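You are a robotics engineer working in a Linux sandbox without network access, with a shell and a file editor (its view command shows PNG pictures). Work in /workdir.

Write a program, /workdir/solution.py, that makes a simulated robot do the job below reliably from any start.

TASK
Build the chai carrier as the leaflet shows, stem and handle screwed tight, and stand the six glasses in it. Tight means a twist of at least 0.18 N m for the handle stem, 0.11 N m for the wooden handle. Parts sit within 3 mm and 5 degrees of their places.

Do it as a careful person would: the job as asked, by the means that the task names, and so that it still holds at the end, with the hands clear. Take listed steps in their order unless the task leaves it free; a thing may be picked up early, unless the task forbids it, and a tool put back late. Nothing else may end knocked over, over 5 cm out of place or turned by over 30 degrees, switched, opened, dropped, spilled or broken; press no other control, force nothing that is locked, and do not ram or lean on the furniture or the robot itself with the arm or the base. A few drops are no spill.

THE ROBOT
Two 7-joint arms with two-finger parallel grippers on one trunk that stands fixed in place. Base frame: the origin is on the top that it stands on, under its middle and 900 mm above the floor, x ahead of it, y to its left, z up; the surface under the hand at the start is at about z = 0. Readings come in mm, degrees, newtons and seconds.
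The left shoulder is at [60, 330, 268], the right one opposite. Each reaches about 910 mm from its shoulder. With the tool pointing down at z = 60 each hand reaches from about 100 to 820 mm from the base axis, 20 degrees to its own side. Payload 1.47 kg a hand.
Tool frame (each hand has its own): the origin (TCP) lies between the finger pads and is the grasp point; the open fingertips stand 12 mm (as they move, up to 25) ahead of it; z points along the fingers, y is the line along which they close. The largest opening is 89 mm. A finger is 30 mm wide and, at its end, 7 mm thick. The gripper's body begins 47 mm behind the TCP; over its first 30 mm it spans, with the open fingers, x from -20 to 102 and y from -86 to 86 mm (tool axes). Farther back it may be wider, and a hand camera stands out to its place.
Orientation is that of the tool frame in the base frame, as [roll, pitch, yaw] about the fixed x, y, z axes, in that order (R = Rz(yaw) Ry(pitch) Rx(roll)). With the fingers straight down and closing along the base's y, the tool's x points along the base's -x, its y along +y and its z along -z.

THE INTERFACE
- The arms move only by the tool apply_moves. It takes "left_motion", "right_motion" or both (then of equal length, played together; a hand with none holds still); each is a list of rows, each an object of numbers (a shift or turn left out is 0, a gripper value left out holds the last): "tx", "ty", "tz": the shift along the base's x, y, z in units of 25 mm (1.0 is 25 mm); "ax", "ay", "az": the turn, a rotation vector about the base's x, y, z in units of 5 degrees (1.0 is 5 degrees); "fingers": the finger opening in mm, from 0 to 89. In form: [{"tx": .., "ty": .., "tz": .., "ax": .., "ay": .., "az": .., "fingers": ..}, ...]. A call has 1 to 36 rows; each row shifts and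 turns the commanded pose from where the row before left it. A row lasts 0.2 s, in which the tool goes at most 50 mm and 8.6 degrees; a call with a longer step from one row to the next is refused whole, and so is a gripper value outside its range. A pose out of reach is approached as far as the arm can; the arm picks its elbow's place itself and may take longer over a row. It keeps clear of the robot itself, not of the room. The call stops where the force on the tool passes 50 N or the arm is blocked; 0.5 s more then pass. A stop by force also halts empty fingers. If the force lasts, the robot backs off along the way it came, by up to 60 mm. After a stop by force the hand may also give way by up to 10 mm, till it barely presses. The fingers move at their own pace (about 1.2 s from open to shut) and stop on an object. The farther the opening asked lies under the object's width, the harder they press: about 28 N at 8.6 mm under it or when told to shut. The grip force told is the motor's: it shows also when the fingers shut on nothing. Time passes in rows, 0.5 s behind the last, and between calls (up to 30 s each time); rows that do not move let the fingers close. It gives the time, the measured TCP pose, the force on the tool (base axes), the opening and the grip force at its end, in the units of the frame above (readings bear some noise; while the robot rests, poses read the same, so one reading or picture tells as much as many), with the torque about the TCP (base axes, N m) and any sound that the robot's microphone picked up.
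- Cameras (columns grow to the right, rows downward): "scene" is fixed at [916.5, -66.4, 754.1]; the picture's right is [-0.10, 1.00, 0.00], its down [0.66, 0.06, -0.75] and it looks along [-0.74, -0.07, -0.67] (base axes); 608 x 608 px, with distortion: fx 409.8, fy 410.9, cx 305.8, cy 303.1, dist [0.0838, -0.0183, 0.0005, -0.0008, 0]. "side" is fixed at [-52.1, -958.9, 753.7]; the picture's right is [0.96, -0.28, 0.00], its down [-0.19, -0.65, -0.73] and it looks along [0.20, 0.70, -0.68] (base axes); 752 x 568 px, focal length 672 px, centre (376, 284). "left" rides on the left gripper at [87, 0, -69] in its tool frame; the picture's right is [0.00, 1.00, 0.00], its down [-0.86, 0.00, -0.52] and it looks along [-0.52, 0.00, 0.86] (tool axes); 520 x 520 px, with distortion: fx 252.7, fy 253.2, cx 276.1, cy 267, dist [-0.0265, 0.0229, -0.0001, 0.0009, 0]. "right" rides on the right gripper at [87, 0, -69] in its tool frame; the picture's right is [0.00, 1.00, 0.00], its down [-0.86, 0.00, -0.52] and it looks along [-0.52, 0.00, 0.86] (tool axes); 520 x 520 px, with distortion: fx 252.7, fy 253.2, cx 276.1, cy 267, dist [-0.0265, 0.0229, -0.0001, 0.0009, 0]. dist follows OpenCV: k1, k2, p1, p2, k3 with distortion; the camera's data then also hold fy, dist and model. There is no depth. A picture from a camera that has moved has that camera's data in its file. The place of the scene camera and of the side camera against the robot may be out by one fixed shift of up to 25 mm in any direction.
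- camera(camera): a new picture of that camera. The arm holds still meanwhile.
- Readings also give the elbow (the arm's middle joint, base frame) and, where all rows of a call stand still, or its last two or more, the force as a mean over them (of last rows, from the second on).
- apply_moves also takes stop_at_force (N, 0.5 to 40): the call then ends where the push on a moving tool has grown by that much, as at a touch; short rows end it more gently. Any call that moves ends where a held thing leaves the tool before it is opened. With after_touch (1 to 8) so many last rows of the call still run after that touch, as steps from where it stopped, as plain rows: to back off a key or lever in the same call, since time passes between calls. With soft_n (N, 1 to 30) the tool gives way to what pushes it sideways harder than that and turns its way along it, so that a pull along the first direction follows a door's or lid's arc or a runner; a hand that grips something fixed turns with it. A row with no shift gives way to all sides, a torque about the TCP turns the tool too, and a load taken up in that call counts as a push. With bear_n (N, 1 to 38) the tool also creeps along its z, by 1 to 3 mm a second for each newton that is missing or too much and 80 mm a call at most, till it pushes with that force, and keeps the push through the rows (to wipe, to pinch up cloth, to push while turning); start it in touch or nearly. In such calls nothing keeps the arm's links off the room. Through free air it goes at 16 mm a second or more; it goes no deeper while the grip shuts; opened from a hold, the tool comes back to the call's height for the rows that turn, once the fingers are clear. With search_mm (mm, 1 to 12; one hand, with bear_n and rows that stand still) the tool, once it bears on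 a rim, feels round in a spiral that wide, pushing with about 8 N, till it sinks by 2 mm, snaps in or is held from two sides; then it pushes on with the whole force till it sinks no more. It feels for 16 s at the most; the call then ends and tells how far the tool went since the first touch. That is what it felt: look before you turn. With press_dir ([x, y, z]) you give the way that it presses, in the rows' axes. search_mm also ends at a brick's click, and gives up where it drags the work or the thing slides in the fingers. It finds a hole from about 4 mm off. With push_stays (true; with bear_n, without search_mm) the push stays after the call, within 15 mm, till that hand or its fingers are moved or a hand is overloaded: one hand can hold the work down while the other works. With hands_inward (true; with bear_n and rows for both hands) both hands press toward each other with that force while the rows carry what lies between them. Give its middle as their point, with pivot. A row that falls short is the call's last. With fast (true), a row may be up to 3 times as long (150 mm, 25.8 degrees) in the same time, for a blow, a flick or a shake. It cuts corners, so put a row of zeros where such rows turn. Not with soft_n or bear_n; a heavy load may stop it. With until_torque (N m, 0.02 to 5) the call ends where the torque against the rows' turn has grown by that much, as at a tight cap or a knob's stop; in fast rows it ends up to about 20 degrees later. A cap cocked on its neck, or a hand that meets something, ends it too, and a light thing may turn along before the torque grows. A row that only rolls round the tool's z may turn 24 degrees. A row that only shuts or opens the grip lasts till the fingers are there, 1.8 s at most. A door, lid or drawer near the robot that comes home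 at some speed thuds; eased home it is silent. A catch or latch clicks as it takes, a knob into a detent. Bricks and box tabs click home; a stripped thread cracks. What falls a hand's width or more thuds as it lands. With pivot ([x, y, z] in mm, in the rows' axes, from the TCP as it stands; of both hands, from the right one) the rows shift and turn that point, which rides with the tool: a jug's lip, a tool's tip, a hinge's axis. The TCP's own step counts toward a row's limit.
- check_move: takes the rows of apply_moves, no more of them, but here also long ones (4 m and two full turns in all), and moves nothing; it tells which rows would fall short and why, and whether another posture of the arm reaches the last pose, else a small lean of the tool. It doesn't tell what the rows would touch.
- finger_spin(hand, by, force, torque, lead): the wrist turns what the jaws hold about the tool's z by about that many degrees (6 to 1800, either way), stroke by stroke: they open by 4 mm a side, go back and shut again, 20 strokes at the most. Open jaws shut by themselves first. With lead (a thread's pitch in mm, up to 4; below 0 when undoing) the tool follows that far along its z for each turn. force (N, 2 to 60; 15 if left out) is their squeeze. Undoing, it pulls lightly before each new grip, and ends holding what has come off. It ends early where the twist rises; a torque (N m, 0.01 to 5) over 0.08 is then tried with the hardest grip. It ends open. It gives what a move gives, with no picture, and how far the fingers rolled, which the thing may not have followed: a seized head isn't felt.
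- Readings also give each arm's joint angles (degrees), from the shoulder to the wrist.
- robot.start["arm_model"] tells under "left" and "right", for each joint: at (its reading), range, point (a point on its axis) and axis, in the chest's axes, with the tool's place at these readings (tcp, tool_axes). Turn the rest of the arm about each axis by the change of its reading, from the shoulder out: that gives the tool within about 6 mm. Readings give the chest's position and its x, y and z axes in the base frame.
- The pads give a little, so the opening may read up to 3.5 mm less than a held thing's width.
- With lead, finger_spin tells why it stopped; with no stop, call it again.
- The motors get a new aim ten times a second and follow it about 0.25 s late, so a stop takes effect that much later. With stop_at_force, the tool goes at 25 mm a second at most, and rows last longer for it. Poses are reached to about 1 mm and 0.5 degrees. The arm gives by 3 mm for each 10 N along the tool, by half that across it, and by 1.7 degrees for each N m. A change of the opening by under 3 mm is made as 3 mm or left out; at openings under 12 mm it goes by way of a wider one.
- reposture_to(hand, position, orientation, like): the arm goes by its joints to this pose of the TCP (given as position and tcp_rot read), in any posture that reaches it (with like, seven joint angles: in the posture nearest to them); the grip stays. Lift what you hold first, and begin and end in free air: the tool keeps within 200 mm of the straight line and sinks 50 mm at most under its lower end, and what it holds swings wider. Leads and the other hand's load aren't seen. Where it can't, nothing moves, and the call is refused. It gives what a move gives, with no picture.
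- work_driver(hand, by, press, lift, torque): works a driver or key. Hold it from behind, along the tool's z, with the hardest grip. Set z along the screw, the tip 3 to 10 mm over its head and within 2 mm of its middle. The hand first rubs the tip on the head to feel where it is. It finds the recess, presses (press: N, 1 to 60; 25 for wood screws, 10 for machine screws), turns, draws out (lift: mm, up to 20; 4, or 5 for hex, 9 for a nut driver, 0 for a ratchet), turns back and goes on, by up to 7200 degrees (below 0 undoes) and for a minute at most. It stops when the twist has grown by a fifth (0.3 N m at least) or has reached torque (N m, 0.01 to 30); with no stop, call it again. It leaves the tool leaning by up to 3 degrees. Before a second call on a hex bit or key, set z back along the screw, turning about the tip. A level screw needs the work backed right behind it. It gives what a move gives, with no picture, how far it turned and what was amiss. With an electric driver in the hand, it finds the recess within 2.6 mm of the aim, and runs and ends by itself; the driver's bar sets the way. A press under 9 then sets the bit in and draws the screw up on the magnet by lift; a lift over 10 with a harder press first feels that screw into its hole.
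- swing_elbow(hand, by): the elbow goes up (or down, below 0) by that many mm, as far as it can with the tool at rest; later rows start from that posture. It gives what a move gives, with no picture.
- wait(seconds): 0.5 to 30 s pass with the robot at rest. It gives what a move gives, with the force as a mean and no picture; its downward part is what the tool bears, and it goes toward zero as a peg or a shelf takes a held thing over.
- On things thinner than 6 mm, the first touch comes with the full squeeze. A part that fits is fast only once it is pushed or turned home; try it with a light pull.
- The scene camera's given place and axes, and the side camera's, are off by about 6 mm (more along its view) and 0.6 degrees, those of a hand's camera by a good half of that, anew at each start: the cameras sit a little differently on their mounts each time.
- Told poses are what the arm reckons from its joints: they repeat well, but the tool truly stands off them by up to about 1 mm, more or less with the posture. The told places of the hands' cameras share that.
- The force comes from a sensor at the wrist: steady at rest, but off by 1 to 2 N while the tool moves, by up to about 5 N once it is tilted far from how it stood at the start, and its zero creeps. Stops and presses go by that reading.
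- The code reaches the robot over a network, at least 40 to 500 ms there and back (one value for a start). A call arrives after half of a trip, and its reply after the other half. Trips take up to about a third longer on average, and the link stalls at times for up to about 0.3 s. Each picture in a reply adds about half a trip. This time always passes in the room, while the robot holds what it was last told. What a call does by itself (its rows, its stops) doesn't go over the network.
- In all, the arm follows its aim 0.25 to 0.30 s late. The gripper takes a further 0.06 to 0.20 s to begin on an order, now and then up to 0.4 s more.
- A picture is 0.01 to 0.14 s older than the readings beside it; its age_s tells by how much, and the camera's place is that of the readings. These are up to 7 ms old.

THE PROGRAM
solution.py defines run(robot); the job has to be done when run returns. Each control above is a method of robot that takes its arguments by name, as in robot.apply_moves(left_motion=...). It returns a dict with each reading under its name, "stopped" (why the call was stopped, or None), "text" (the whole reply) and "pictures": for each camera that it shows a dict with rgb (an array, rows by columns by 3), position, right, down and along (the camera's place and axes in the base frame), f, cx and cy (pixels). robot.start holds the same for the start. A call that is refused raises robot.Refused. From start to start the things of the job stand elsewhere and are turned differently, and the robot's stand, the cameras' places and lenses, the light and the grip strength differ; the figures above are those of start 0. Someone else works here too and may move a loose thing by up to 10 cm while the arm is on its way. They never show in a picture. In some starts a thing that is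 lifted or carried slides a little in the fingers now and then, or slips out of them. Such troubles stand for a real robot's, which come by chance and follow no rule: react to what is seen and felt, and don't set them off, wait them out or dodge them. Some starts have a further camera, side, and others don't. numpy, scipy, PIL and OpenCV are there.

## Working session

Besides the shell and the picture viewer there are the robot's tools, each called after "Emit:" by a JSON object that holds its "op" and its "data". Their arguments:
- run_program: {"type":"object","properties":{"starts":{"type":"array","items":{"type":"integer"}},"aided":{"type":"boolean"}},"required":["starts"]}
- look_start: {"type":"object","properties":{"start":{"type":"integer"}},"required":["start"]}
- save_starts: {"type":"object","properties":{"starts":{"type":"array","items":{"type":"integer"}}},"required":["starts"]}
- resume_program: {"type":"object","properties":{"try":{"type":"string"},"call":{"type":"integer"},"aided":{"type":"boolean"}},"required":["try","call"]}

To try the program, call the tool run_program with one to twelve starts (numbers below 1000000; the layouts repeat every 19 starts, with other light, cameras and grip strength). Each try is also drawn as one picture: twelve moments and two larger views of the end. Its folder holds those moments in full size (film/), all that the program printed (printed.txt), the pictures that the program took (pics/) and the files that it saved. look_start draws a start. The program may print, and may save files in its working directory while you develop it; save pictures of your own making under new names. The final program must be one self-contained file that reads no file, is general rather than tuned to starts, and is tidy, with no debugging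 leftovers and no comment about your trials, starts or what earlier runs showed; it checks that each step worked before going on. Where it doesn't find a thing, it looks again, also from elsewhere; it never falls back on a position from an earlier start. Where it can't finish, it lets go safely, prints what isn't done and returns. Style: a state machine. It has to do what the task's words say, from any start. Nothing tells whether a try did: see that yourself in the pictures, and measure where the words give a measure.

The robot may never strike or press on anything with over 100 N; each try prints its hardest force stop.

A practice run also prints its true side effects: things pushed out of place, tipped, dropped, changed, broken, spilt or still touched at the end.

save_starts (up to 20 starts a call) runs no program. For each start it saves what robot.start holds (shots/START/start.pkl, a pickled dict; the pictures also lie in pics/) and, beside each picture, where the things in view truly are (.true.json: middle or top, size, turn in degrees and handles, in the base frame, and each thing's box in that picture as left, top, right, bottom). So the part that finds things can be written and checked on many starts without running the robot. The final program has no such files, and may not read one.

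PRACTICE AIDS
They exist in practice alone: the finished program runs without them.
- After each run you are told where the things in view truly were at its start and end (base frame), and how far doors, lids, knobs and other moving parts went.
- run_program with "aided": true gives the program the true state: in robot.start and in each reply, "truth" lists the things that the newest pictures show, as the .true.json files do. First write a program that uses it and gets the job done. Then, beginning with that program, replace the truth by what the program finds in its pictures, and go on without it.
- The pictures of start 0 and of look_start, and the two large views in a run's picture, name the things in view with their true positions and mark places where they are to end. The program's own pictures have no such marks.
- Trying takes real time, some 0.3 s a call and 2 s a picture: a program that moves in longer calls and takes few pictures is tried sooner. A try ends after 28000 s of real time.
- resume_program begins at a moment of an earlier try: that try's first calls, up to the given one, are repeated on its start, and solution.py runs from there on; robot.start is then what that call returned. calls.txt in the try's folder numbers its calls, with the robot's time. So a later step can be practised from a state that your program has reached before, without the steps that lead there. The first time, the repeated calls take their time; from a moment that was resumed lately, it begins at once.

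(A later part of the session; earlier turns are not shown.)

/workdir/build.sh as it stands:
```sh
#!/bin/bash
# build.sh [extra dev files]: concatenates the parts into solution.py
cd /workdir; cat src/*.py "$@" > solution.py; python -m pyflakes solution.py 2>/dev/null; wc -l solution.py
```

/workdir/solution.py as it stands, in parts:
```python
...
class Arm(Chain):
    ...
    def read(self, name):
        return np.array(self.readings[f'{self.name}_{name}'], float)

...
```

View /tmp/m.png

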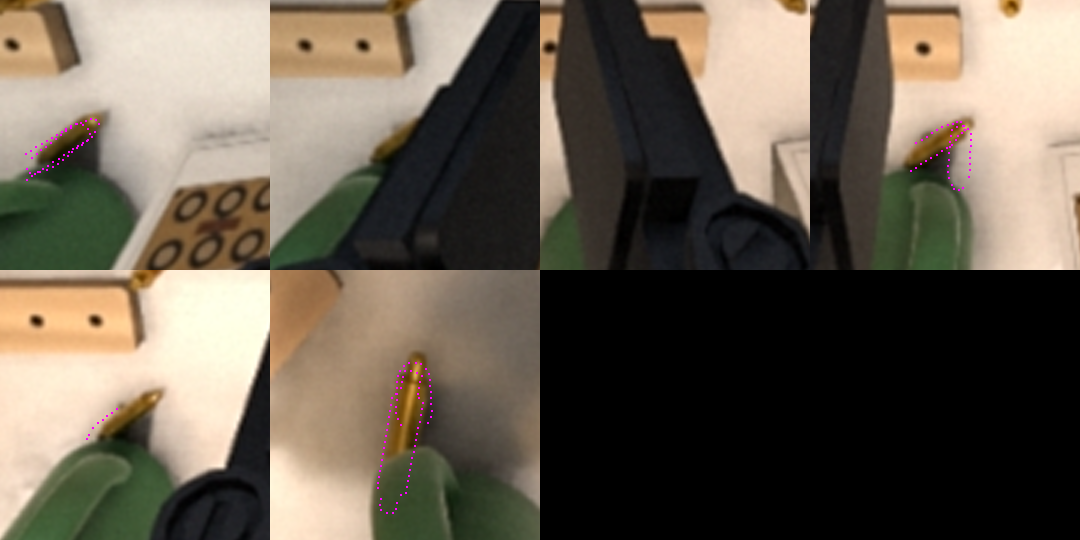

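```bash
cd /workdir; ./build.sh dev/x_log.py dev/x_drop.py
```

```text
1930 solution.py
```

Emit:
{"op": "run_program", "data": {"starts": [281,282,283,284,285,286,287,288], "aided": true}}

```text
start 281: the program ran to its end; ended at 1395 s after 666 calls; force stops 0; side effects: none; picture: runs/057_start281/film.png
truly, at the start (base frame, mm): carrier base middle [255.0, -114.0, 39.0], turned -83.0 degrees; glass rack middle [211.0, -417.0, 23.0], turned -94.0 degrees; brass pillar middle [429.0, -280.0, 36.0], turned 90.0 degrees; brass pillar middle [429.0, -320.0, 36.0], turned 90.0 degrees; brass pillar middle [429.0, -360.0, 36.0], turned 90.0 degrees; brass pillar middle [429.0, -400.0, 36.0], turned 90.0 degrees; chai glass middle [261.0, 97.0, 43.0], turned 105.0 degrees; chai glass middle [314.0, 233.0, 43.0], turned 57.0 degrees; chai glass middle [272.0, 357.0, 43.0], turned 153.0 degrees; chai glass middle [77.0, 141.0, 43.0], turned -77.0 degrees; chai glass middle [417.0, -53.0, 43.0], turned -53.0 degrees; chai glass middle [373.0, 82.0, 43.0], turned 102.0 degrees; handle stem middle [401.0, 313.0, 13.0], turned 80.0 degrees; wooden handle middle [429.0, -452.0, 32.0], turned 0.0 degrees; watering can middle [650.0, -320.0, 105.0], turned 160.0 degrees; leaflet middle [604.0, 36.0, 133.0], turned -94.0 degrees
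truly, at the end (base frame, mm): carrier base middle [256.0, -113.0, 39.0], turned -83.0 degrees; glass rack middle [256.0, -113.0, 59.0], turned 97.0 degrees; brass pillar middle [342.0, -221.0, 36.0], turned 97.0 degrees; brass pillar middle [313.0, 12.0, 36.0], turned 41.0 degrees; brass pillar middle [170.0, -5.0, 36.0], turned 158.0 degrees; brass pillar middle [199.0, -239.0, 36.0], turned -91.0 degrees; chai glass middle [223.0, -195.0, 59.0], turned -50.0 degrees; chai glass middle [293.0, -30.0, 59.0], turned 7.0 degrees; chai glass middle [204.0, -43.0, 59.0], turned 54.0 degrees; chai glass middle [311.0, -187.0, 59.0], turned 141.0 degrees; chai glass middle [300.0, -108.0, 59.0], turned -34.0 degrees; chai glass middle [213.0, -119.0, 59.0], turned 59.0 degrees; handle stem middle [256.0, -113.0, 107.0], turned -164.0 degrees; wooden handle middle [256.0, -113.0, 156.0], turned 94.0 degrees; plate rest middle [211.0, -416.0, 10.0], turned -93.0 degrees
The chai carrier is built and the six glasses stand in it.
troubles 3

start 282: the program ran to its end; ended at 1225 s after 682 calls; force stops 0; side effects: none; picture: runs/057_start282/film.png
truly, at the start (base frame, mm): carrier base middle [274.0, -100.0, 39.0], turned -90.0 degrees; glass rack middle [245.0, -421.0, 23.0], turned -80.0 degrees; brass pillar middle [429.0, -280.0, 36.0], turned 90.0 degrees; brass pillar middle [429.0, -320.0, 36.0], turned 90.0 degrees; brass pillar middle [429.0, -360.0, 36.0], turned 90.0 degrees; brass pillar middle [429.0, -400.0, 36.0], turned 90.0 degrees; chai glass middle [207.0, 93.0, 43.0], turned -107.0 degrees; chai glass middle [98.0, -146.0, 43.0], turned 59.0 degrees; chai glass middle [421.0, -86.0, 43.0], turned 4.0 degrees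; chai glass middle [371.0, 301.0, 43.0], turned -25.0 degrees; chai glass middle [358.0, 111.0, 43.0], turned 93.0 degrees; chai glass middle [122.0, 210.0, 43.0], turned -116.0 degrees; handle stem middle [293.0, 173.0, 13.0], turned -98.0 degrees; wooden handle middle [429.0, -452.0, 32.0], turned 0.0 degrees; leaflet middle [590.0, 34.0, 133.0], turned -83.0 degrees; flask cup middle [810.0, 250.0, 241.0], turned 90.0 degrees
truly, at the end (base frame, mm): carrier base middle [272.0, -99.0, 39.0], turned -90.0 degrees; glass rack middle [272.0, -99.0, 59.0], turned 90.0 degrees; brass pillar middle [344.0, -217.0, 36.0], turned -21.0 degrees; brass pillar middle [344.0, 18.0, 36.0], turned 138.0 degrees; brass pillar middle [201.0, 19.0, 36.0], turned 117.0 degrees; brass pillar middle [200.0, -217.0, 36.0], turned -113.0 degrees; chai glass middle [228.0, -99.0, 59.0], turned 168.0 degrees; chai glass middle [228.0, -176.0, 59.0], turned -70.0 degrees; chai glass middle [316.0, -99.0, 59.0], turned 14.0 degrees; chai glass middle [229.0, -22.0, 59.0], turned -118.0 degrees; chai glass middle [317.0, -20.0, 59.0], turned 78.0 degrees; chai glass middle [317.0, -178.0, 59.0], turned -164.0 degrees; handle stem middle [272.0, -99.0, 107.0], turned -12.0 degrees; wooden handle middle [272.0, -99.0, 156.0], turned 91.0 degrees; plate rest middle [244.0, -420.0, 10.0], turned -79.0 degrees
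truly, parts that move: spray bottle trigger turns from 0 (shut) to 20 (open) degrees: -0 at the start, -0 to -0 on the way, -0 at the end
The chai carrier is built and the six glasses stand in it.
troubles 3

start 283: the program ran to its end; ended at 1106 s after 576 calls; force stops 0; side effects: none; picture: runs/057_start283/film.png
truly, at the start (base frame, mm): carrier base middle [254.0, -256.0, 39.0], turned -88.0 degrees; glass rack middle [144.0, -587.0, 23.0], turned -60.0 degrees; brass pillar middle [377.0, -437.0, 36.0], turned 89.0 degrees; brass pillar middle [377.0, -477.0, 36.0], turned 89.0 degrees; brass pillar middle [376.0, -517.0, 36.0], turned 89.0 degrees; brass pillar middle [376.0, -557.0, 36.0], turned 89.0 degrees; chai glass middle [92.0, -198.0, 43.0], turned -150.0 degrees; chai glass middle [258.0, -64.0, 43.0], turned 12.0 degrees; chai glass middle [273.0, 43.0, 43.0], turned 103.0 degrees; chai glass middle [354.0, -52.0, 43.0], turned 140.0 degrees; chai glass middle [338.0, 133.0, 43.0], turned 34.0 degrees; chai glass middle [133.0, 27.0, 43.0], turned 140.0 degrees; handle stem middle [125.0, -84.0, 13.0], turned 52.0 degrees; wooden handle middle [375.0, -609.0, 32.0], turned -1.0 degrees; leaflet middle [529.0, -69.0, 133.0], turned -90.0 degrees; spray bottle trigger middle [717.0, -144.0, 225.0], turned to -0.0 degrees (shut 0.0, open 20.0)
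truly, at the end (base frame, mm): carrier base middle [311.0, -246.0, 39.0], turned -89.0 degrees; glass rack middle [310.0, -246.0, 59.0], turned 91.0 degrees; brass pillar middle [236.0, -130.0, 36.0], turned -123.0 degrees; brass pillar middle [380.0, -127.0, 36.0], turned -12.0 degrees; brass pillar middle [385.0, -363.0, 36.0], turned 133.0 degrees; brass pillar middle [241.0, -366.0, 36.0], turned -116.0 degrees; chai glass middle [265.0, -168.0, 59.0], turned -162.0 degrees; chai glass middle [353.0, -245.0, 59.0], turned 115.0 degrees; chai glass middle [267.0, -326.0, 59.0], turned -72.0 degrees; chai glass middle [266.0, -247.0, 59.0], turned 22.0 degrees; chai glass middle [355.0, -323.0, 59.0], turned -89.0 degrees; chai glass middle [353.0, -167.0, 59.0], turned 52.0 degrees; handle stem middle [311.0, -246.0, 107.0], turned -22.0 degrees; wooden handle middle [311.0, -246.0, 156.0], turned 88.0 degrees; plate rest middle [144.0, -588.0, 10.0], turned -60.0 degrees
truly, parts that move: spray bottle trigger turns from 0 (shut) to 20 (open) degrees: -0 at the start, -0 to -0 on the way, -0 at the end
The chai carrier is built and the six glasses stand in it.
troubles 2

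start 284: the program ran to its end; ended at 2017 s after 981 calls; force stops 0; side effects: none; picture: runs/057_start284/film.png
truly, at the start (base frame, mm): carrier base middle [255.0, -117.0, 39.0], turned 169.0 degrees; glass rack middle [255.0, -385.0, 23.0], turned -77.0 degrees; brass pillar middle [429.0, -280.0, 36.0], turned 90.0 degrees; brass pillar middle [429.0, -320.0, 36.0], turned 90.0 degrees; brass pillar middle [429.0, -360.0, 36.0], turned 90.0 degrees; brass pillar middle [429.0, -400.0, 36.0], turned 90.0 degrees; chai glass middle [236.0, 109.0, 43.0], turned -179.0 degrees; chai glass middle [116.0, 50.0, 43.0], turned 38.0 degrees; chai glass middle [366.0, 122.0, 43.0], turned 179.0 degrees; chai glass middle [122.0, 215.0, 43.0], turned 45.0 degrees; chai glass middle [247.0, 285.0, 43.0], turned 82.0 degrees; chai glass middle [370.0, 221.0, 43.0], turned 111.0 degrees; handle stem middle [262.0, 189.0, 13.0], turned 146.0 degrees; wooden handle middle [429.0, -452.0, 32.0], turned 0.0 degrees; leaflet middle [580.0, 134.0, 133.0], turned -90.0 degrees; watering can middle [650.0, -320.0, 105.0], turned 160.0 degrees
truly, at the end (base frame, mm): carrier base middle [252.0, -117.0, 39.0], turned 169.0 degrees; glass rack middle [252.0, -117.0, 59.0], turned -11.0 degrees; brass pillar middle [355.0, -209.0, 36.0], turned 118.0 degrees; brass pillar middle [381.0, -68.0, 36.0], turned 123.0 degrees; brass pillar middle [149.0, -25.0, 36.0], turned -87.0 degrees; brass pillar middle [123.0, -166.0, 36.0], turned -84.0 degrees; chai glass middle [184.0, -59.0, 59.0], turned 153.0 degrees; chai glass middle [244.0, -160.0, 59.0], turned -47.0 degrees; chai glass middle [260.0, -73.0, 59.0], turned 146.0 degrees; chai glass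 middle [337.0, -88.0, 59.0], turned 76.0 degrees; chai glass middle [321.0, -173.0, 59.0], turned 29.0 degrees; chai glass middle [166.0, -146.0, 59.0], turned -6.0 degrees; handle stem middle [252.0, -117.0, 107.0], turned -155.0 degrees; wooden handle middle [252.0, -117.0, 156.0], turned -13.0 degrees
The chai carrier is built and the six glasses stand in it.
troubles 6

start 285: the program ran to its end; ended at 1741 s after 877 calls; force stops 0; side effects: none; picture: runs/057_start285/film.png
truly, at the start (base frame, mm): carrier base middle [274.0, -200.0, 39.0], turned -90.0 degrees; glass rack middle [235.0, -527.0, 23.0], turned -101.0 degrees; brass pillar middle [429.0, -380.0, 36.0], turned 90.0 degrees; brass pillar middle [429.0, -420.0, 36.0], turned 90.0 degrees; brass pillar middle [429.0, -460.0, 36.0], turned 90.0 degrees; brass pillar middle [429.0, -500.0, 36.0], turned 90.0 degrees; chai glass middle [25.0, -160.0, 43.0], turned -34.0 degrees; chai glass middle [417.0, -12.0, 43.0], turned 159.0 degrees; chai glass middle [178.0, -12.0, 43.0], turned -57.0 degrees; chai glass middle [397.0, 263.0, 43.0], turned 88.0 degrees; chai glass middle [278.0, 202.0, 43.0], turned 43.0 degrees; chai glass middle [322.0, 101.0, 43.0], turned -10.0 degrees; handle stem middle [420.0, -199.0, 13.0], turned 58.0 degrees; wooden handle middle [429.0, -552.0, 32.0], turned 0.0 degrees; leaflet middle [591.0, -21.0, 133.0], turned -91.0 degrees; spray bottle trigger middle [767.0, -94.0, 225.0], turned to -0.0 degrees (shut 0.0, open 20.0)
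truly, at the end (base frame, mm): carrier base middle [276.0, -202.0, 39.0], turned -90.0 degrees; glass rack middle [277.0, -202.0, 59.0], turned 90.0 degrees; brass pillar middle [349.0, -319.0, 36.0], turned 106.0 degrees; brass pillar middle [348.0, -84.0, 36.0], turned 173.0 degrees; brass pillar middle [204.0, -85.0, 36.0], turned 173.0 degrees; brass pillar middle [205.0, -320.0, 36.0], turned -134.0 degrees; chai glass middle [233.0, -201.0, 59.0], turned -18.0 degrees; chai glass middle [232.0, -280.0, 59.0], turned -125.0 degrees; chai glass middle [321.0, -201.0, 59.0], turned -154.0 degrees; chai glass middle [321.0, -280.0, 59.0], turned 40.0 degrees; chai glass middle [232.0, -124.0, 59.0], turned 78.0 degrees; chai glass middle [319.0, -124.0, 59.0], turned -40.0 degrees; handle stem middle [276.0, -202.0, 107.0], turned -58.0 degrees; wooden handle middle [276.0, -202.0, 156.0], turned 89.0 degrees; plate rest middle [236.0, -527.0, 10.0], turned -101.0 degrees
truly, parts that move: spray bottle trigger turns from 0 (shut) to 20 (open) degrees: -0 at the start, -0 to -0 on the way, -0 at the end
The chai carrier is built and the six glasses stand in it.
troubles 6

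start 286: the program ran to its end; ended at 1227 s after 627 calls; force stops 0; side effects: none; picture: runs/057_start286/film.png
truly, at the start (base frame, mm): carrier base middle [206.0, -34.0, 39.0], turned -173.0 degrees; glass rack middle [222.0, -336.0, 23.0], turned -91.0 degrees; brass pillar middle [429.0, -180.0, 36.0], turned 90.0 degrees; brass pillar middle [429.0, -220.0, 36.0], turned 90.0 degrees; brass pillar middle [429.0, -260.0, 36.0], turned 90.0 degrees; brass pillar middle [429.0, -300.0, 36.0], turned 90.0 degrees; chai glass middle [396.0, 74.0, 43.0], turned 90.0 degrees; chai glass middle [301.0, 186.0, 43.0], turned -166.0 degrees; chai glass middle [186.0, 291.0, 43.0], turned 4.0 degrees; chai glass middle [387.0, 257.0, 43.0], turned 81.0 degrees; chai glass middle [375.0, 359.0, 43.0], turned 23.0 degrees; chai glass middle [276.0, 308.0, 43.0], turned 96.0 degrees; handle stem middle [110.0, 147.0, 13.0], turned 11.0 degrees; wooden handle middle [429.0, -352.0, 32.0], turned 0.0 degrees; leaflet middle [587.0, 226.0, 133.0], turned -85.0 degrees; spray bottle trigger middle [767.0, 106.0, 225.0], turned to -0.0 degrees (shut 0.0, open 20.0)
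truly, at the end (base frame, mm): carrier base middle [215.0, -33.0, 39.0], turned 178.0 degrees; glass rack middle [215.0, -32.0, 59.0], turned -2.0 degrees; brass pillar middle [331.0, -108.0, 36.0], turned 81.0 degrees; brass pillar middle [336.0, 36.0, 36.0], turned 114.0 degrees; brass pillar middle [99.0, 43.0, 36.0], turned -137.0 degrees; brass pillar middle [95.0, -101.0, 36.0], turned 170.0 degrees; chai glass middle [213.0, -75.0, 59.0], turned 99.0 degrees; chai glass middle [217.0, 12.0, 59.0], turned -161.0 degrees; chai glass middle [294.0, 9.0, 59.0], turned 2.0 degrees; chai glass middle [138.0, 14.0, 59.0], turned 21.0 degrees; chai glass middle [137.0, -73.0, 59.0], turned 87.0 degrees; chai glass middle [294.0, -80.0, 59.0], turned 42.0 degrees; handle stem middle [215.0, -33.0, 107.0], turned -77.0 degrees; wooden handle middle [215.0, -33.0, 156.0], turned 175.0 degrees
truly, parts that move: spray bottle trigger turns from 0 (shut) to 20 (open) degrees: -0 at the start, -0 to -0 on the way, -0 at the end
The chai carrier is built and the six glasses stand in it.
troubles 2

start 287: the program ran to its end; ended at 1304 s after 732 calls; force stops 0; side effects: none; picture: runs/057_start287/film.png
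truly, at the start (base frame, mm): carrier base middle [224.0, -250.0, 39.0], turned -90.0 degrees; glass rack middle [133.0, -550.0, 23.0], turned -99.0 degrees; brass pillar middle [379.0, -430.0, 36.0], turned 90.0 degrees; brass pillar middle [379.0, -470.0, 36.0], turned 90.0 degrees; brass pillar middle [379.0, -510.0, 36.0], turned 90.0 degrees; brass pillar middle [379.0, -550.0, 36.0], turned 90.0 degrees; chai glass middle [362.0, -279.0, 43.0], turned 113.0 degrees; chai glass middle [288.0, -67.0, 43.0], turned -70.0 degrees; chai glass middle [48.0, -233.0, 43.0], turned 19.0 degrees; chai glass middle [359.0, 25.0, 43.0], turned 133.0 degrees; chai glass middle [366.0, 123.0, 43.0], turned -93.0 degrees; chai glass middle [215.0, 155.0, 43.0], turned 175.0 degrees; handle stem middle [149.0, 40.0, 13.0], turned -113.0 degrees; wooden handle middle [379.0, -602.0, 32.0], turned 0.0 degrees; watering can middle [600.0, -470.0, 105.0], turned 160.0 degrees; spray bottle trigger middle [717.0, -144.0, 225.0], turned to -0.0 degrees (shut 0.0, open 20.0)
truly, at the end (base frame, mm): carrier base middle [303.0, -237.0, 39.0], turned -90.0 degrees; glass rack middle [302.0, -237.0, 59.0], turned 90.0 degrees; brass pillar middle [375.0, -355.0, 36.0], turned 55.0 degrees; brass pillar middle [375.0, -120.0, 36.0], turned -29.0 degrees; brass pillar middle [231.0, -119.0, 36.0], turned 105.0 degrees; brass pillar middle [231.0, -355.0, 36.0], turned 175.0 degrees; chai glass middle [347.0, -159.0, 59.0], turned 102.0 degrees; chai glass middle [346.0, -236.0, 59.0], turned 1.0 degrees; chai glass middle [259.0, -315.0, 59.0], turned -123.0 degrees; chai glass middle [258.0, -237.0, 59.0], turned 15.0 degrees; chai glass middle [345.0, -316.0, 59.0], turned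 -165.0 degrees; chai glass middle [258.0, -158.0, 59.0], turned -132.0 degrees; handle stem middle [303.0, -237.0, 107.0], turned -66.0 degrees; wooden handle middle [303.0, -237.0, 156.0], turned 90.0 degrees; plate rest middle [133.0, -549.0, 10.0], turned -99.0 degrees
truly, parts that move: spray bottle trigger turns from 0 (shut) to 20 (open) degrees: -0 at the start, -0 to -0 on the way, -0 at the end
The chai carrier is built and the six glasses stand in it.
troubles 4

start 288: the program ran to its end; ended at 1537 s after 795 calls; force stops 0; side effects: none; picture: runs/057_start288/film.png
truly, at the start (base frame, mm): carrier base middle [274.0, 0.0, 39.0], turned -90.0 degrees; glass rack middle [257.0, -343.0, 23.0], turned -103.0 degrees; brass pillar middle [429.0, -180.0, 36.0], turned 90.0 degrees; brass pillar middle [429.0, -220.0, 36.0], turned 90.0 degrees; brass pillar middle [429.0, -260.0, 36.0], turned 90.0 degrees; brass pillar middle [429.0, -300.0, 36.0], turned 90.0 degrees; chai glass middle [109.0, 136.0, 43.0], turned 46.0 degrees; chai glass middle [359.0, 395.0, 43.0], turned 49.0 degrees; chai glass middle [93.0, 28.0, 43.0], turned 76.0 degrees; chai glass middle [375.0, 275.0, 43.0], turned 59.0 degrees; chai glass middle [413.0, 126.0, 43.0], turned -18.0 degrees; chai glass middle [231.0, 224.0, 43.0], turned 129.0 degrees; handle stem middle [115.0, -67.0, 13.0], turned -134.0 degrees; wooden handle middle [429.0, -352.0, 32.0], turned 0.0 degrees; watering can middle [650.0, -220.0, 105.0], turned 160.0 degrees; parts board middle [429.0, -270.0, 12.0], turned -90.0 degrees
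truly, at the end (base frame, mm): carrier base middle [274.0, 0.0, 39.0], turned -90.0 degrees; glass rack middle [274.0, 0.0, 59.0], turned -90.0 degrees; brass pillar middle [345.0, -117.0, 36.0], turned 85.0 degrees; brass pillar middle [202.0, -117.0, 36.0], turned 82.0 degrees; brass pillar middle [346.0, 118.0, 36.0], turned 117.0 degrees; brass pillar middle [202.0, 118.0, 36.0], turned 66.0 degrees; chai glass middle [231.0, -76.0, 59.0], turned -75.0 degrees; chai glass middle [318.0, -79.0, 59.0], turned 30.0 degrees; chai glass middle [230.0, 80.0, 59.0], turned -51.0 degrees; chai glass middle [319.0, 77.0, 59.0], turned 34.0 degrees; chai glass middle [318.0, 1.0, 59.0], turned -30.0 degrees; chai glass middle [231.0, 0.0, 59.0], turned 2.0 degrees; handle stem middle [274.0, 0.0, 107.0], turned -70.0 degrees; wooden handle middle [274.0, 0.0, 156.0], turned -89.0 degrees
truly, parts that move: spray bottle trigger turns from 0 (shut) to 20 (open) degrees: -0 at the start, -0 to -0 on the way, -0 at the end
The chai carrier is built and the six glasses stand in it.
troubles 4
```

```bash
cd /workdir && cat build.sh && diff -r src dev/src_056 && echo same && ./build.sh && wc solution.py && awk 'length>120' solution.py | wc -l && python -c "import ast,sys; ast.parse(open('solution.py').read())" && grep -n "^import\|^from" solution.py && grep -n "open(\|print(" solution.py
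```

```text
#!/bin/bash
# build.sh [extra dev files]: concatenates the parts into solution.py
cd /workdir; cat src/*.py "$@" > solution.py; python -m pyflakes solution.py 2>/dev/null; wc -l solution.py
same
1815 solution.py
 1815 11153 91701 solution.py
0
5:from collections import namedtuple
6:from contextlib import suppress
7:from copy import copy
9:import cv2
10:import numpy as np
11:from scipy.ndimage import gaussian_filter, map_coordinates
12:from scipy.sparse.csgraph import dijkstra
13:from scipy.spatial.transform import Rotation
1783:        print('The chai carrier is built and the six glasses stand in it.')
1810:        print('Not done:', ', '.join(left) or 'parking the arms')
1811:        print('Last troubles:', '; '.join(self.troubles[-3:]))
```

```bash
cd /workdir && sed -n 1,560p solution.py
```

```text
"""Builds the chai carrier: pillars, rack, stem, six glasses, wooden handle.

Lengths are in mm, angles in degrees, poses are 4 x 4 matrices in the base frame.
"""
from collections import namedtuple
from contextlib import suppress
from copy import copy

import cv2
import numpy as np
from scipy.ndimage import gaussian_filter, map_coordinates
from scipy.sparse.csgraph import dijkstra
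from scipy.spatial.transform import Rotation

UP = np.array([0., 0., 1.])


class Trouble(Exception):
    """A step did not work out; the state machine looks again and goes on."""


class Refusal(Trouble):
    """A move could not be begun."""


# ---------------------------------------------------------------- poses

def shift(x=0., y=0., z=0.):
    pose = np.eye(4)
    pose[:3, 3] = x, y, z
    return pose


def turn(x=0., y=0., z=0.):
    """The pose of a rotation vector."""
    pose = np.eye(4)
    pose[:3, :3] = Rotation.from_rotvec([x, y, z], degrees=True).as_matrix()
    return pose


def tool(yaw, lean=0.):
    """Fingers down; a positive lean raises the camera's side of the hand."""
    return turn(z=yaw) @ turn(y=lean + 180)


def inverse(pose):
    return np.linalg.inv(pose)


def apply(pose, points):
    """Maps points by one pose, or by each pose of a stack."""
    return points @ np.swapaxes(pose[..., :3, :3], -1, -2) + pose[..., None, :3, 3]


def heading(vector):
    return np.degrees(np.arctan2(vector[1], vector[0]))


def roll_pitch_yaw(pose):
    yaw = heading(pose[:, 0])
    rest = turn(z=-yaw) @ pose
    return np.array([heading((rest[1, 1], -rest[1, 2])), heading((rest[0, 0], -rest[2, 0])), yaw])


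def norm(vectors):
    return np.linalg.norm(vectors, axis=-1)


def circle(count):
    angles = np.arange(count) * 2 * np.pi / count
    return np.c_[np.cos(angles), np.sin(angles), np.zeros(count)]


# ---------------------------------------------------------------- the things

# A piece is a rectangle round the z axis, widened by a radius that changes with the height above the thing's foot.
Piece = namedtuple('Piece', 'heights radii material length width', defaults=(None, 0, 0))
SHAPES = {
    'base': [Piece((0, 16), (0, 0), 'teak', 130, 84), Piece((16, 78), (4, 4), 'brass')],
    'rack': [Piece((0, 6), (0, 0), 'pine', 130, 84)],
    'deck': [Piece((56, 62), (0, 0), 'pine', 130, 84)],  # the rack on its pillars, measured from the base's foot
    'pillar': [Piece((10, 50), (7, 7), 'brass'), Piece((50, 60), (4, 4), 'brass'), Piece((0, 10), (4, 4), 'brass')],
    'stem': [Piece((0, 4), (13.5, 13.5), 'brass'), Piece((4, 58), (8.5, 8.5), 'brass'),
             Piece((58, 78), (12, 12), 'brass'), Piece((78, 90), (3.5, 3.5), 'brass')],
    'handle': [Piece((14, 15.6, 19.5, 26.5, 30.4, 32), (.5, 4, 5.5, 5.5, 4, .5), 'teak', 4.5, 34),
               Piece((0, 14), (12, 12), 'brass')],
    'glass': [Piece((0, 85), (20, 29), 'glass')],
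    'brim': [Piece((84, 85), (29, 29), 'veil')],  # what shows best of a glass in the rack
    'rest': [Piece((0, 20), (0, 0), length=45, width=90)],
    'board': [Piece((0, 16), (0, 0), length=32, width=25)],
    'zone': [Piece((0, 100), (75, 75))],
    'column': [Piece((0, 14), (63, 63)), Piece((14, 270), (46, 46))],
    'mast': [Piece((0, 70), (46, 46)), Piece((70, 112), (0, 0), length=62, width=26), Piece((112, 800), (22, 22))],
}
PLATES = 'base', 'rack', 'deck'
CORNERS = np.array([(x, y, 16.) for x in (-118, 118) for y in (-72, 72)])
PADS = np.array([(x, y, 16.) for x in (0, -78, 78) for y in (-44, 44)])
# Where the feet of the parts belong on the base, in the leaflet's order.
SEATS = {'pillar': CORNERS - 10 * UP, 'rack': [56 * UP], 'stem': [62 * UP], 'glass': PADS, 'handle': [140 * UP]}
TWISTS = {'stem': .18, 'handle': .11}  # N m that count as tight
BOARD = 16  # the top of the board that the pillars and the handle come on
# For a thing on its side: how high its middle lies, where that is on its axis, and how far the axis dips.
LYING = {'pillar': (7, 30, 0), 'stem': (12.8, 45, 1.2), 'glass': (24.4, 42.5, -6), 'handle': (10.8, 23, 3)}


def lying(kind, place, direction):
    """The pose of a thing that lies with its middle over the place, its axis this way and its x axis upward."""
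    height, middle, dip = LYING[kind]
    return shift(place[0], place[1], height) @ turn(z=direction + 180) @ turn(y=-90 - dip) @ shift(z=-middle)


def rims(piece, count=24):
    """Points round a piece at each of its heights."""
    ring = circle(count)
    corners = np.clip(ring * (1.5 + 2 * max(piece.radii)), -1, 1) * (piece.length, piece.width, 0)
    return np.concatenate([corners + radius * ring + height * UP for height, radius in zip(piece.heights, piece.radii)])


class Thing:
    def __init__(self, kind, pose, pads=PADS):
        self.kind, self.pose, self.pieces = kind, pose, SHAPES[kind]
        self.pads = pads  # for a plate: where pads or open holes show on it
        self.points = np.concatenate([rims(piece) for piece in self.pieces])
        self.seat = None  # its pose on the base, once it is built in
        self.turned, self.tight = 0., False  # for the parts that are screwed on
        self.taken_back = False  # whether a hand has tried to put it back
        self.helped = 0  # how often room has been made for it

    @property
    def place(self):
        return self.pose[:3, 3]

    @property
    def middle(self):
        return self.place + self.pose[:3, 2] * self.points[:, 2].max() / 2

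    @property
    def core(self):
        """Points along the axis, short of its ends."""
        return self.place + np.outer(np.linspace(.3, 1.7, 9), self.middle - self.place)

    @property
    def upright(self):
        return self.pose[2, 2] > .9

    def likenesses(self, pose):
        """The poses in which the thing looks as it does in this one."""
        round_about = pose[2, 2] > .9 and self.kind not in ('rack', 'handle')
        ends = [pose, pose @ shift(z=60) @ turn(x=180)] if self.kind == 'pillar' and not round_about else [pose]
        return [end @ turn(z=angle) for end in ends for angle in range(0, 360, 15 if round_about else 180)]

    def distance(self, points):
        """How far each point lies outside the thing."""
        x, y, z = np.moveaxis((points - self.place) @ self.pose[:3, :3], -1, 0)
        nearest = np.inf
        for heights, radii, _, length, width in self.pieces:
            flat = box_distance(abs(x) - length, abs(y) - width) - np.interp(z, heights, radii)
            nearest = np.minimum(nearest, box_distance(flat, np.maximum(heights[0] - z, z - heights[-1])))
        return nearest


def box_distance(a, b):
    return np.hypot(np.maximum(a, 0), np.maximum(b, 0)) + np.minimum(np.maximum(a, b), 0)


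class World:
    """What is known of the table: the things on it, and how far out it is free."""

    AMPLE = 50
    OVER_ALL = 340  # a TCP height that clears all that stands on the table

    def __init__(self):
        self.things = []
        self.edge = 400.
        self.leeway = 25  # how far the hand may reach in among the other things behind the edge

    def all(self, kind):
        return [thing for thing in self.things if thing.kind == kind]

    def one(self, kind):
        found = self.all(kind)
        if not found:
            raise Trouble(f'the {kind} was not found')
        return found[0]

    def loose(self, *kinds):
        return [thing for thing in self.things if thing.kind in kinds and thing.seat is None]

    def built(self, kind):
        return [thing for thing in self.all(kind) if thing.seat is not None]

    def open_seats(self, kind):
        """The poses on the base where a part of this kind is still wanted."""
        return [shift(*place) for place in SEATS[kind]
                if all(norm(place - thing.seat[:3, 3]) > 20 for thing in self.built(kind))]

    def due(self):
        """The kind of part that the leaflet asks for next, if any."""
        for kind in SEATS:
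            if self.open_seats(kind) or kind in TWISTS and not self.one(kind).tight:
                return kind
        return None

    def carrier(self):
        return [thing for thing in self.things if thing.kind == 'base' or thing.seat is not None]

    def flats(self):
        return self.all('board') + self.all('base') + self.all('rack')

    def top(self):
        """The plate of the carrier that shows from above."""
        return Thing('deck' if self.built('rack') else 'base', self.one('base').pose,
                     [seat[:3, 3] for seat in self.open_seats('glass')])

    def move(self, thing, pose):
        thing.pose = pose
        if thing.kind == 'base':
            for part in self.things:
                if part.seat is not None:
                    part.pose = pose @ part.seat

    def ground(self, places, kind):
        """Places on the table, raised onto the flat things that stand there and that this kind would show on."""
        heights = np.zeros(places.shape[:-1])
        for flat in self.flats():
            slab = flat.pieces[0]
            if slab.material != SHAPES[kind][0].material:
                top = flat.place[2] + slab.heights[-1]
                heights = np.maximum(heights, top * (flat.distance(places + (top - 1) * UP) < 0))
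        return places + heights[..., None] * UP

    def beyond(self, poses):
        """How far poses lie out among the other things, where only a part that has rolled away can be."""
        return np.maximum(poses[..., 0, 3] - self.edge, 0)

    def room(self, centres, radii, ignore=()):
        """The least gap between each set of balls and the things."""
        gaps = np.full(centres.shape[:-1], 2. * self.AMPLE)
        low = centres[..., 2] - radii < 200 + self.AMPLE
        points, nearest = centres[low], gaps[low]
        for thing in self.things:
            if thing not in ignore:
                near = norm(points - thing.place) < norm(thing.points).max() + 2 * self.AMPLE
                nearest[near] = np.minimum(nearest[near], thing.distance(points[near]))
        gaps[low] = nearest
        return np.minimum((gaps - radii).min(-1), self.AMPLE)

    def margin(self, centres, radii):
        """The least gap to the part of the table behind the parts, where the leaflet and other things stand."""
        x, z = centres[..., 0], centres[..., 2]
        gaps = np.minimum(box_distance(self.edge + 45 - x, z - 290), box_distance(self.edge + 20 - x, z - 45))
        return np.minimum((gaps - radii).min(-1), self.AMPLE)


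# ---------------------------------------------------------------- the robot's body

def fingertip(opening):
    """How far the fingertips stand ahead of the TCP."""
    return np.sqrt(55 ** 2 - (opening / 2 - 9) ** 2) - 30


def hand_balls(opening):
    """Balls (x, y, z, radius) that fill the gripper, in the tool frame."""
    tip, half = fingertip(opening), opening / 2
    balls = [(0, y, -67, 23) for y in (-31, 0, 31)] + [(0, y, -105, 33) for y in (-18, 18)]
    balls += [(0, 0, -140, 42), (0, 0, -180, 42), (0, 42, -172, 14), (-42, 0, -96, 19), (58, 0, -105, 14),
              (90, 0, -78, 23)]
    for side in (-1, 1):
        balls += [(0, side * (half + 15), tip - 50, 16), (0, side * (half + 30), tip - 70, 18)]
        balls += [(x * (15.5 - r), side * (half + r), tip - back, r)
                  for back, r in ((4, 4), (17, 4.5), (31, 5.5)) for x in (-1, 0, 1)]
    return np.array(balls, float)


class Chain:
    """Kinematics and bulk of one arm, for stacks of postures."""

    def __init__(self, model, chest):
        self.rest = np.array(model['at'], float)
        self.low, self.high = np.array(model['range'], float).T
        self.points = np.array(model['point'], float) + chest
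        self.axes = np.array(model['axis'], float) / norm(model['axis'])[:, None]
        self.tcp = shift(*(np.array(model['tcp']) + chest))
        self.tcp[:3, :3] = Rotation.from_matrix(np.transpose(model['tool_axes'])).as_matrix()
        self.shoulder, self.side = self.points[0], np.sign(self.axes[0, 2])
        self.twists = np.zeros((7, 4, 4))
        self.twists[:, :3, :3] = [np.cross(np.eye(3), axis) for axis in self.axes]
        self.twists[:, :3, 3] = np.cross(self.points, self.axes)
        _, across2, upper, across4, fore, across6, along = self.axes * self.side
        shoulder, elbow, wrist, flange = self.points[[1, 3, 5, 6]]
        balls = [(0, shoulder - 15 * across2, 52), (0, shoulder - 15 * across2 - 60 * UP, 50),
                 (1, shoulder + 68 * across2, 47), (1, shoulder + 68 * across2 + 80 * upper, 45),
                 (1, shoulder + 30 * across2 + 130 * upper, 45), (1, shoulder + 175 * upper, 46),
                 (2, shoulder + 235 * upper, 46), (2, elbow + 30 * across4, 47), (3, elbow - 55 * across4, 45),
                 (3, wrist - 275 * fore - 25 * across4, 45), (3, wrist - 210 * fore, 44),
                 (4, wrist - 150 * fore, 42), (4, wrist - 95 * fore - 35 * across6, 38),
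                 (4, wrist - 50 * fore - 55 * across6, 34), (4, wrist - 55 * across6, 35),
                 (5, wrist, 42), (5, flange - 100 * along, 43), (5, flange - 60 * along, 42)]
        self.links, self.centres, self.radii = (np.array(column) for column in zip(*balls))

    def frames(self, postures):
        angles = np.radians(postures - self.rest)[..., None, None]
        frames = np.eye(4) + np.sin(angles) * self.twists + (1 - np.cos(angles)) * (self.twists @ self.twists)
        for joint in range(1, 7):
            frames[:, joint] = frames[:, joint - 1] @ frames[:, joint]
        return frames

    def poses(self, postures):
        return self.frames(postures)[:, 6] @ self.tcp

    def balls(self, postures):
        return apply(self.frames(postures)[:, self.links], self.centres[:, None])[:, :, 0]

    def solve(self, poses, postures, rounds=30):
        """The postures next to the given ones that reach the poses, and which of them do."""
        low, high, held = self.low + 4, self.high - 4, np.zeros(postures.shape, bool)
        low[6], high[6] = -180, 180
        for _ in range(rounds):
            frames = self.frames(postures)
            now = frames[:, 6] @ self.tcp
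            spin = Rotation.from_matrix(poses[:, :3, :3] @ now[:, :3, :3].swapaxes(1, 2)).as_rotvec()
            miss = np.c_[(poses - now)[:, :3, 3] / 300, spin]
            axes = (frames[..., :3, :3] @ self.axes[..., None])[..., 0]
            levers = now[:, None, :3, 3] - apply(frames, self.points[:, None])[:, :, 0]
            gain = np.concatenate([np.cross(axes, levers) / 300, axes], 2)
            gain[held] *= .2
            step = gain @ np.linalg.solve(gain.swapaxes(1, 2) @ gain + 1e-3 * np.eye(6), miss[..., None])
            step = np.degrees(step[..., 0]) * np.where(held, .2, 1)
            postures = postures + step / np.maximum(1, abs(step).max(1, keepdims=True) / 25)
            postures[:, 6] = (postures[:, 6] + 180) % 360 - 180
            postures, held = np.clip(postures, low, high), (postures < low + 1) | (postures > high - 1)
        return postures, (norm(miss) < .002) & (abs(postures[:, 6]) < self.high[6] - 5)

    def seeds(self, poses):
        """First guesses for each pose: the elbow up or swung out, the wrist plain or turned."""
        shapes = [(0, 0, 0, 120, 0, 60, 0), (35, 0, -45, 130, -30, 60, 0), (-35, 0, 45, 130, 30, 60, 0),
                  (0, -10, 0, 150, 70, 70, 0), (0, -10, 0, 150, -70, 70, 0)]
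        seeds = np.tile(np.array(shapes, float), (len(poses), 1, 1))
        wrists = poses[:, :3, 3] - 247 * poses[:, :3, 2] - self.shoulder
        seeds[..., 0] += self.side * heading(wrists.T)[:, None]
        tools = self.poses(seeds.reshape(-1, 7)).reshape(len(poses), -1, 4, 4)
        seeds[..., 6] = np.sign(self.axes[6] @ self.tcp[:3, 2]) * heading((inverse(tools) @ poses[:, None])[..., 0].T).T
        return seeds

    def strain(self, postures):
        """The cost of a posture: twisted, near a joint's end, or near a singularity."""
        room = np.minimum(postures - self.low, self.high - postures)
        return (abs(postures) @ [.02, 0, .1, 0, .08, 0, .01] + np.maximum(0, 16 - room).sum(1)
                + np.maximum(0, 22 - postures[:, 5]) + np.maximum(0, 45 - postures[:, 3])
                + 2 * np.maximum(0, postures[:, 0] - 115))


# ---------------------------------------------------------------- moving an arm

Station = namedtuple('Station', 'cost pose hover posture')
Station.__doc__ = 'A tool pose that is reached straight down from a hover pose, held in this posture.'


class Arm(Chain):
    PARK = np.array([-88., -30, 0, 125, 0, 85, 0])
    TRAVEL_GAPS = 25, 10, 4  # kept between stations, in the order of clearance()

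    def __init__(self, robot, name, readings, world):
        super().__init__(robot.start['arm_model'][name], np.array(robot.start['chest position']))
        self.robot, self.name, self.readings, self.world = robot, name, readings, world
        self.aim = self.pose  # the commanded pose, which is steadier than the measured one
        self.load = self.grip = None
        self.hold = np.eye(4)  # the load's pose in the tool frame
        self.mount = np.eye(4)  # how the camera sits against its told place
        self.other = None
        self.barred = []  # postures that the hand did not get to or down from
        self.random = np.random.default_rng(0)
        self.trunk = [Thing('mast', shift())]
        self.trunk += [Thing('column', shift(self.shoulder[0], side * self.shoulder[1])) for side in (-1, 1)]

    def read(self, name):
        return np.array(self.readings[f'{self.name}_{name}'], float)

    @property
    def pose(self):
        pose = shift(*self.read('position'))
        pose[:3, :3] = Rotation.from_euler('xyz', self.read('tcp_rot'), degrees=True).as_matrix()
        return pose

    @property
    def posture(self):
        return self.read('joint angles')

    @property
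    def opening(self):
        return float(self.read('gripper_width'))

    @property
    def torque(self):
        return self.read('torque')

    @property
    def force(self):
        return self.read('wrist_force')

    @property
    def push(self):
        """The upward force on the tool."""
        return self.force[2]

    def holds(self):
        """Whether the fingers are still on the load."""
        return abs(self.opening - self.grip.width) < 5

    # Planning

    def bulk(self, opening, load=None, hold=None):
        """The balls of the hand and of what it holds."""
        balls = hand_balls(opening)
        if load is None:
            return balls
        return np.r_[balls, np.c_[apply(hold, load.points), np.zeros(len(load.points))]]

    def clearance(self, postures, bulk, ignore, partner=PARK):
        """For each posture the gaps to the things and the table, to the far clutter, and to the robot itself.

        The last is what is left over after the distances that the robot insists on. Partner is the other arm's posture.
        """
        own, moving = self.balls(postures), self.links >= 4
        centres = np.concatenate([own[:, moving], apply(self.poses(postures), bulk[:, :3])], 1)
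        radii = np.r_[self.radii[moving], bulk[:, 3]]
        room = np.minimum(self.world.room(centres, radii, ignore), (centres[..., 2] - radii).min(1))
        body = [(part.distance(centres) - radii - (38 if part.kind == 'column' else 14) * (radii > 0)).min(1) - 1
                for part in self.trunk]
        inner, fore, outer = self.links <= 1, (self.links == 3) | (self.links == 4), self.links >= 2
        keep = np.r_[np.where(self.links[moving] == 4, 36, 20), np.full(len(bulk), 20)]
        body.append(ball_gap(centres, radii + keep, own[:, inner], self.radii[inner]))
        hand = np.r_[np.zeros(moving.sum(), bool), bulk[:, 2] > -145]
        body.append(ball_gap(centres[:, hand], radii[hand] + 14, own[:, fore], self.radii[fore]))
        other, other_hand = self.other, hand_balls(self.other.opening)
        others = np.concatenate([other.balls(partner[None]), apply(other.poses(partner[None]), other_hand[:, :3])], 1)
        body.append(ball_gap(np.concatenate([centres, own[:, outer]], 1), np.r_[radii, self.radii[outer]] + 48,
                             others, np.r_[other.radii, other_hand[:, 3]]))
        return np.c_[room, self.world.margin(centres, radii), np.min(body, 0)]

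    def berth(self, thing):
        """The shift that takes a thing well off the arms' columns before it is lifted past them."""
        ways = np.concatenate([apply(thing.pose, thing.points) - column.place for column in self.trunk[1:]])[:, :2]
        way = ways[norm(ways).argmin()]
        return shift(*way * max(0, 92 / norm(way) - 1))

    def stations(self, poses, costs, bulk, ignore, height):
        """The stations for those poses that can be reached from the hover height, cheapest first."""
        poses, shares = np.array(poses), np.array([0, .06, .15, .27, .4, .6, .8, 1])
        lines, beyond = np.repeat(poses[:, None], len(shares), 1), self.world.beyond(poses)
        lines[..., 2, 3] += np.outer(np.maximum(np.where(beyond, World.OVER_ALL, height) - poses[:, 2, 3], 0), shares)
        hand, leeway = bulk[bulk[:, 3] > 0], self.world.leeway
        centres, radii = apply(lines, hand[:, :3]), 1.15 * hand[:, 3]
        room = self.world.room(centres, radii, ignore).min(1)
        margin = self.world.margin(centres, radii).min(1) + beyond
        costs = costs + 120 / (2 + np.maximum(room, 0)) + .5 * np.maximum(0, 20 - margin) + 2 * np.maximum(0, -margin)
        index = np.flatnonzero((room > 1) & (margin > -leeway) & ((centres[:, 0, :, 2] - radii).min(1) > .5))
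        if not len(index):
            return []
        seeds = self.seeds(poses[index])
        index = np.repeat(index, seeds.shape[1])
        postures, extra = seeds.reshape(-1, 7), np.zeros(len(index))
        for level in (0, 2, 4, 5, 6, 7):
            before = postures
            postures, good = self.solve(lines[index, level], before, 6 if level else 30)
            if level:
                good &= abs(postures - before).max(1) < 30
            index, postures, extra = index[good], postures[good], extra[good]
            if not len(index):
                return []
            _, margin, body = self.clearance(postures, bulk, ignore).T
            wrist = self.world.room(self.balls(postures), self.radii, ignore)
            extra = np.maximum(extra, self.strain(postures) + np.maximum(0, 12 - body) + 8 * np.maximum(0, -body))
            good = (body > -12) & (wrist > 10) & (margin + beyond[index] > -leeway) & (postures[:, 5] > 0)
            index, postures, extra = index[good], postures[good], extra[good]
            if not len(index):
                return []
        failures = sum((abs(postures - posture).max(1) < 12 for posture in self.barred), np.zeros(len(index)))
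        total = costs[index] + extra + 150 * failures + .01 * abs(postures - self.posture).sum(1)
        best = {}
        for row in sorted(np.flatnonzero(failures < 2), key=total.item):
            best.setdefault(index[row], Station(total[row], poses[index[row]], lines[index[row], -1], postures[row]))
        return list(best.values())

    def route(self, goal, detour):
        """Postures that lead to the goal by straight, clear joint moves."""
        bulk, ignore = self.bulk(self.opening, self.load, self.hold), [self.load]
        ends = np.array([self.posture, goal])
        least = np.minimum(self.TRAVEL_GAPS, self.clearance(ends, bulk, ignore, self.other.posture).min(0) - 2)

        def clear(postures):
            return (self.clearance(postures, bulk, ignore, self.other.posture) > least).all(1)

        tucked = np.array([(swing, *shape, roll) for swing in np.linspace(*ends[:, 0], 3) for roll in ends[:, 6]
                           for shape in ((-30, 0, 125, 0, 85), (-60, 0, 150, 0, 90), (-10, 0, 100, 0, 90))])
        mix = self.random.dirichlet((.6, .6, .5), 200)
        mix = mix[:, :2] @ ends + mix[:, 2:] * self.random.choice(tucked, 200)
        mix += self.random.normal(size=mix.shape) * self.random.random((200, 1)) * (25, 15, 15, 20, 25, 25, 50)
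        mix = np.clip(mix, self.low + 8, self.high - 8)
        tucked, mix = tucked[clear(tucked)], mix[clear(mix)]
        nodes = np.r_[ends, tucked, mix]
        spans = norm((nodes[:, None] - nodes) * (1, 1, 1, 1, .6, .6, .25))
        lengths = spans + 15 + 50 * (np.arange(len(nodes)) >= len(nodes) - len(mix))
        lengths[:2, :2] *= not detour
        passed = set()
        for _ in range(400):
            lead = dijkstra(lengths, indices=1, return_predecessors=True)[1]
            path = [0]
            while lead[path[-1]] >= 0:
                path.append(lead[path[-1]])
            if len(path) == 1:
                break
            for a, b in zip(path, path[1:]):
                if (a, b) not in passed and not all(clear(np.linspace(nodes[a], nodes[b], count)).all()
                                                    for count in (9, 8 + int(spans[a, b] / 2))):
                    lengths[a, b] = lengths[b, a] = 0
                    break
                passed.add((a, b))
            else:
                return nodes[path]
        raise Refusal(f'no free way for the {self.name} arm')

    def roll_room(self, sense):
        """How far the tool can roll from here: clockwise from above, or against it for a negative sense."""
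        posture, bulk = self.posture[None], self.bulk(44)
        for angle in range(0, 360, 15):
            after, good = self.solve((self.aim @ turn(z=sense * (angle + 15)))[None], posture, 4)
            room, _, body = self.clearance(after, bulk, self.world.carrier())[0]
            if not good[0] or abs(after - posture).max() > 30 or room < 10 or body < -4:
                return angle
            posture = after
        return 360

    # Acting

    def call(self, control, **arguments):
        """Calls a control of the robot; returns why it stopped early, if it did."""
        try:
            reply = getattr(self.robot, control)(**arguments)
        except self.robot.Refused as refusal:
            raise Refusal(f'{control} was refused: {refusal}')
        self.readings.update(reply)
        return reply['stopped']

    def park(self):
        if abs(self.PARK - self.posture).max() > 10:
            self.travel(self.PARK)

    def travel(self, goal, pose=None):
        """Goes through free air to a posture, by another way if the robot refuses one."""
        for refusals in range(5):
            path = self.route(goal, detour=refusals > 0)
            steps = np.concatenate([np.linspace(a, b, 2 + int(abs(b - a)[:7 if self.load else 6].max() / 70))[1:]
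                                    for a, b in zip(path, path[1:])])
            poses = self.poses(steps)
            if pose is not None:
                poses[-1] = pose
            try:
                for posture, aim in zip(steps, poses):
                    self.reposture(posture, aim)
```

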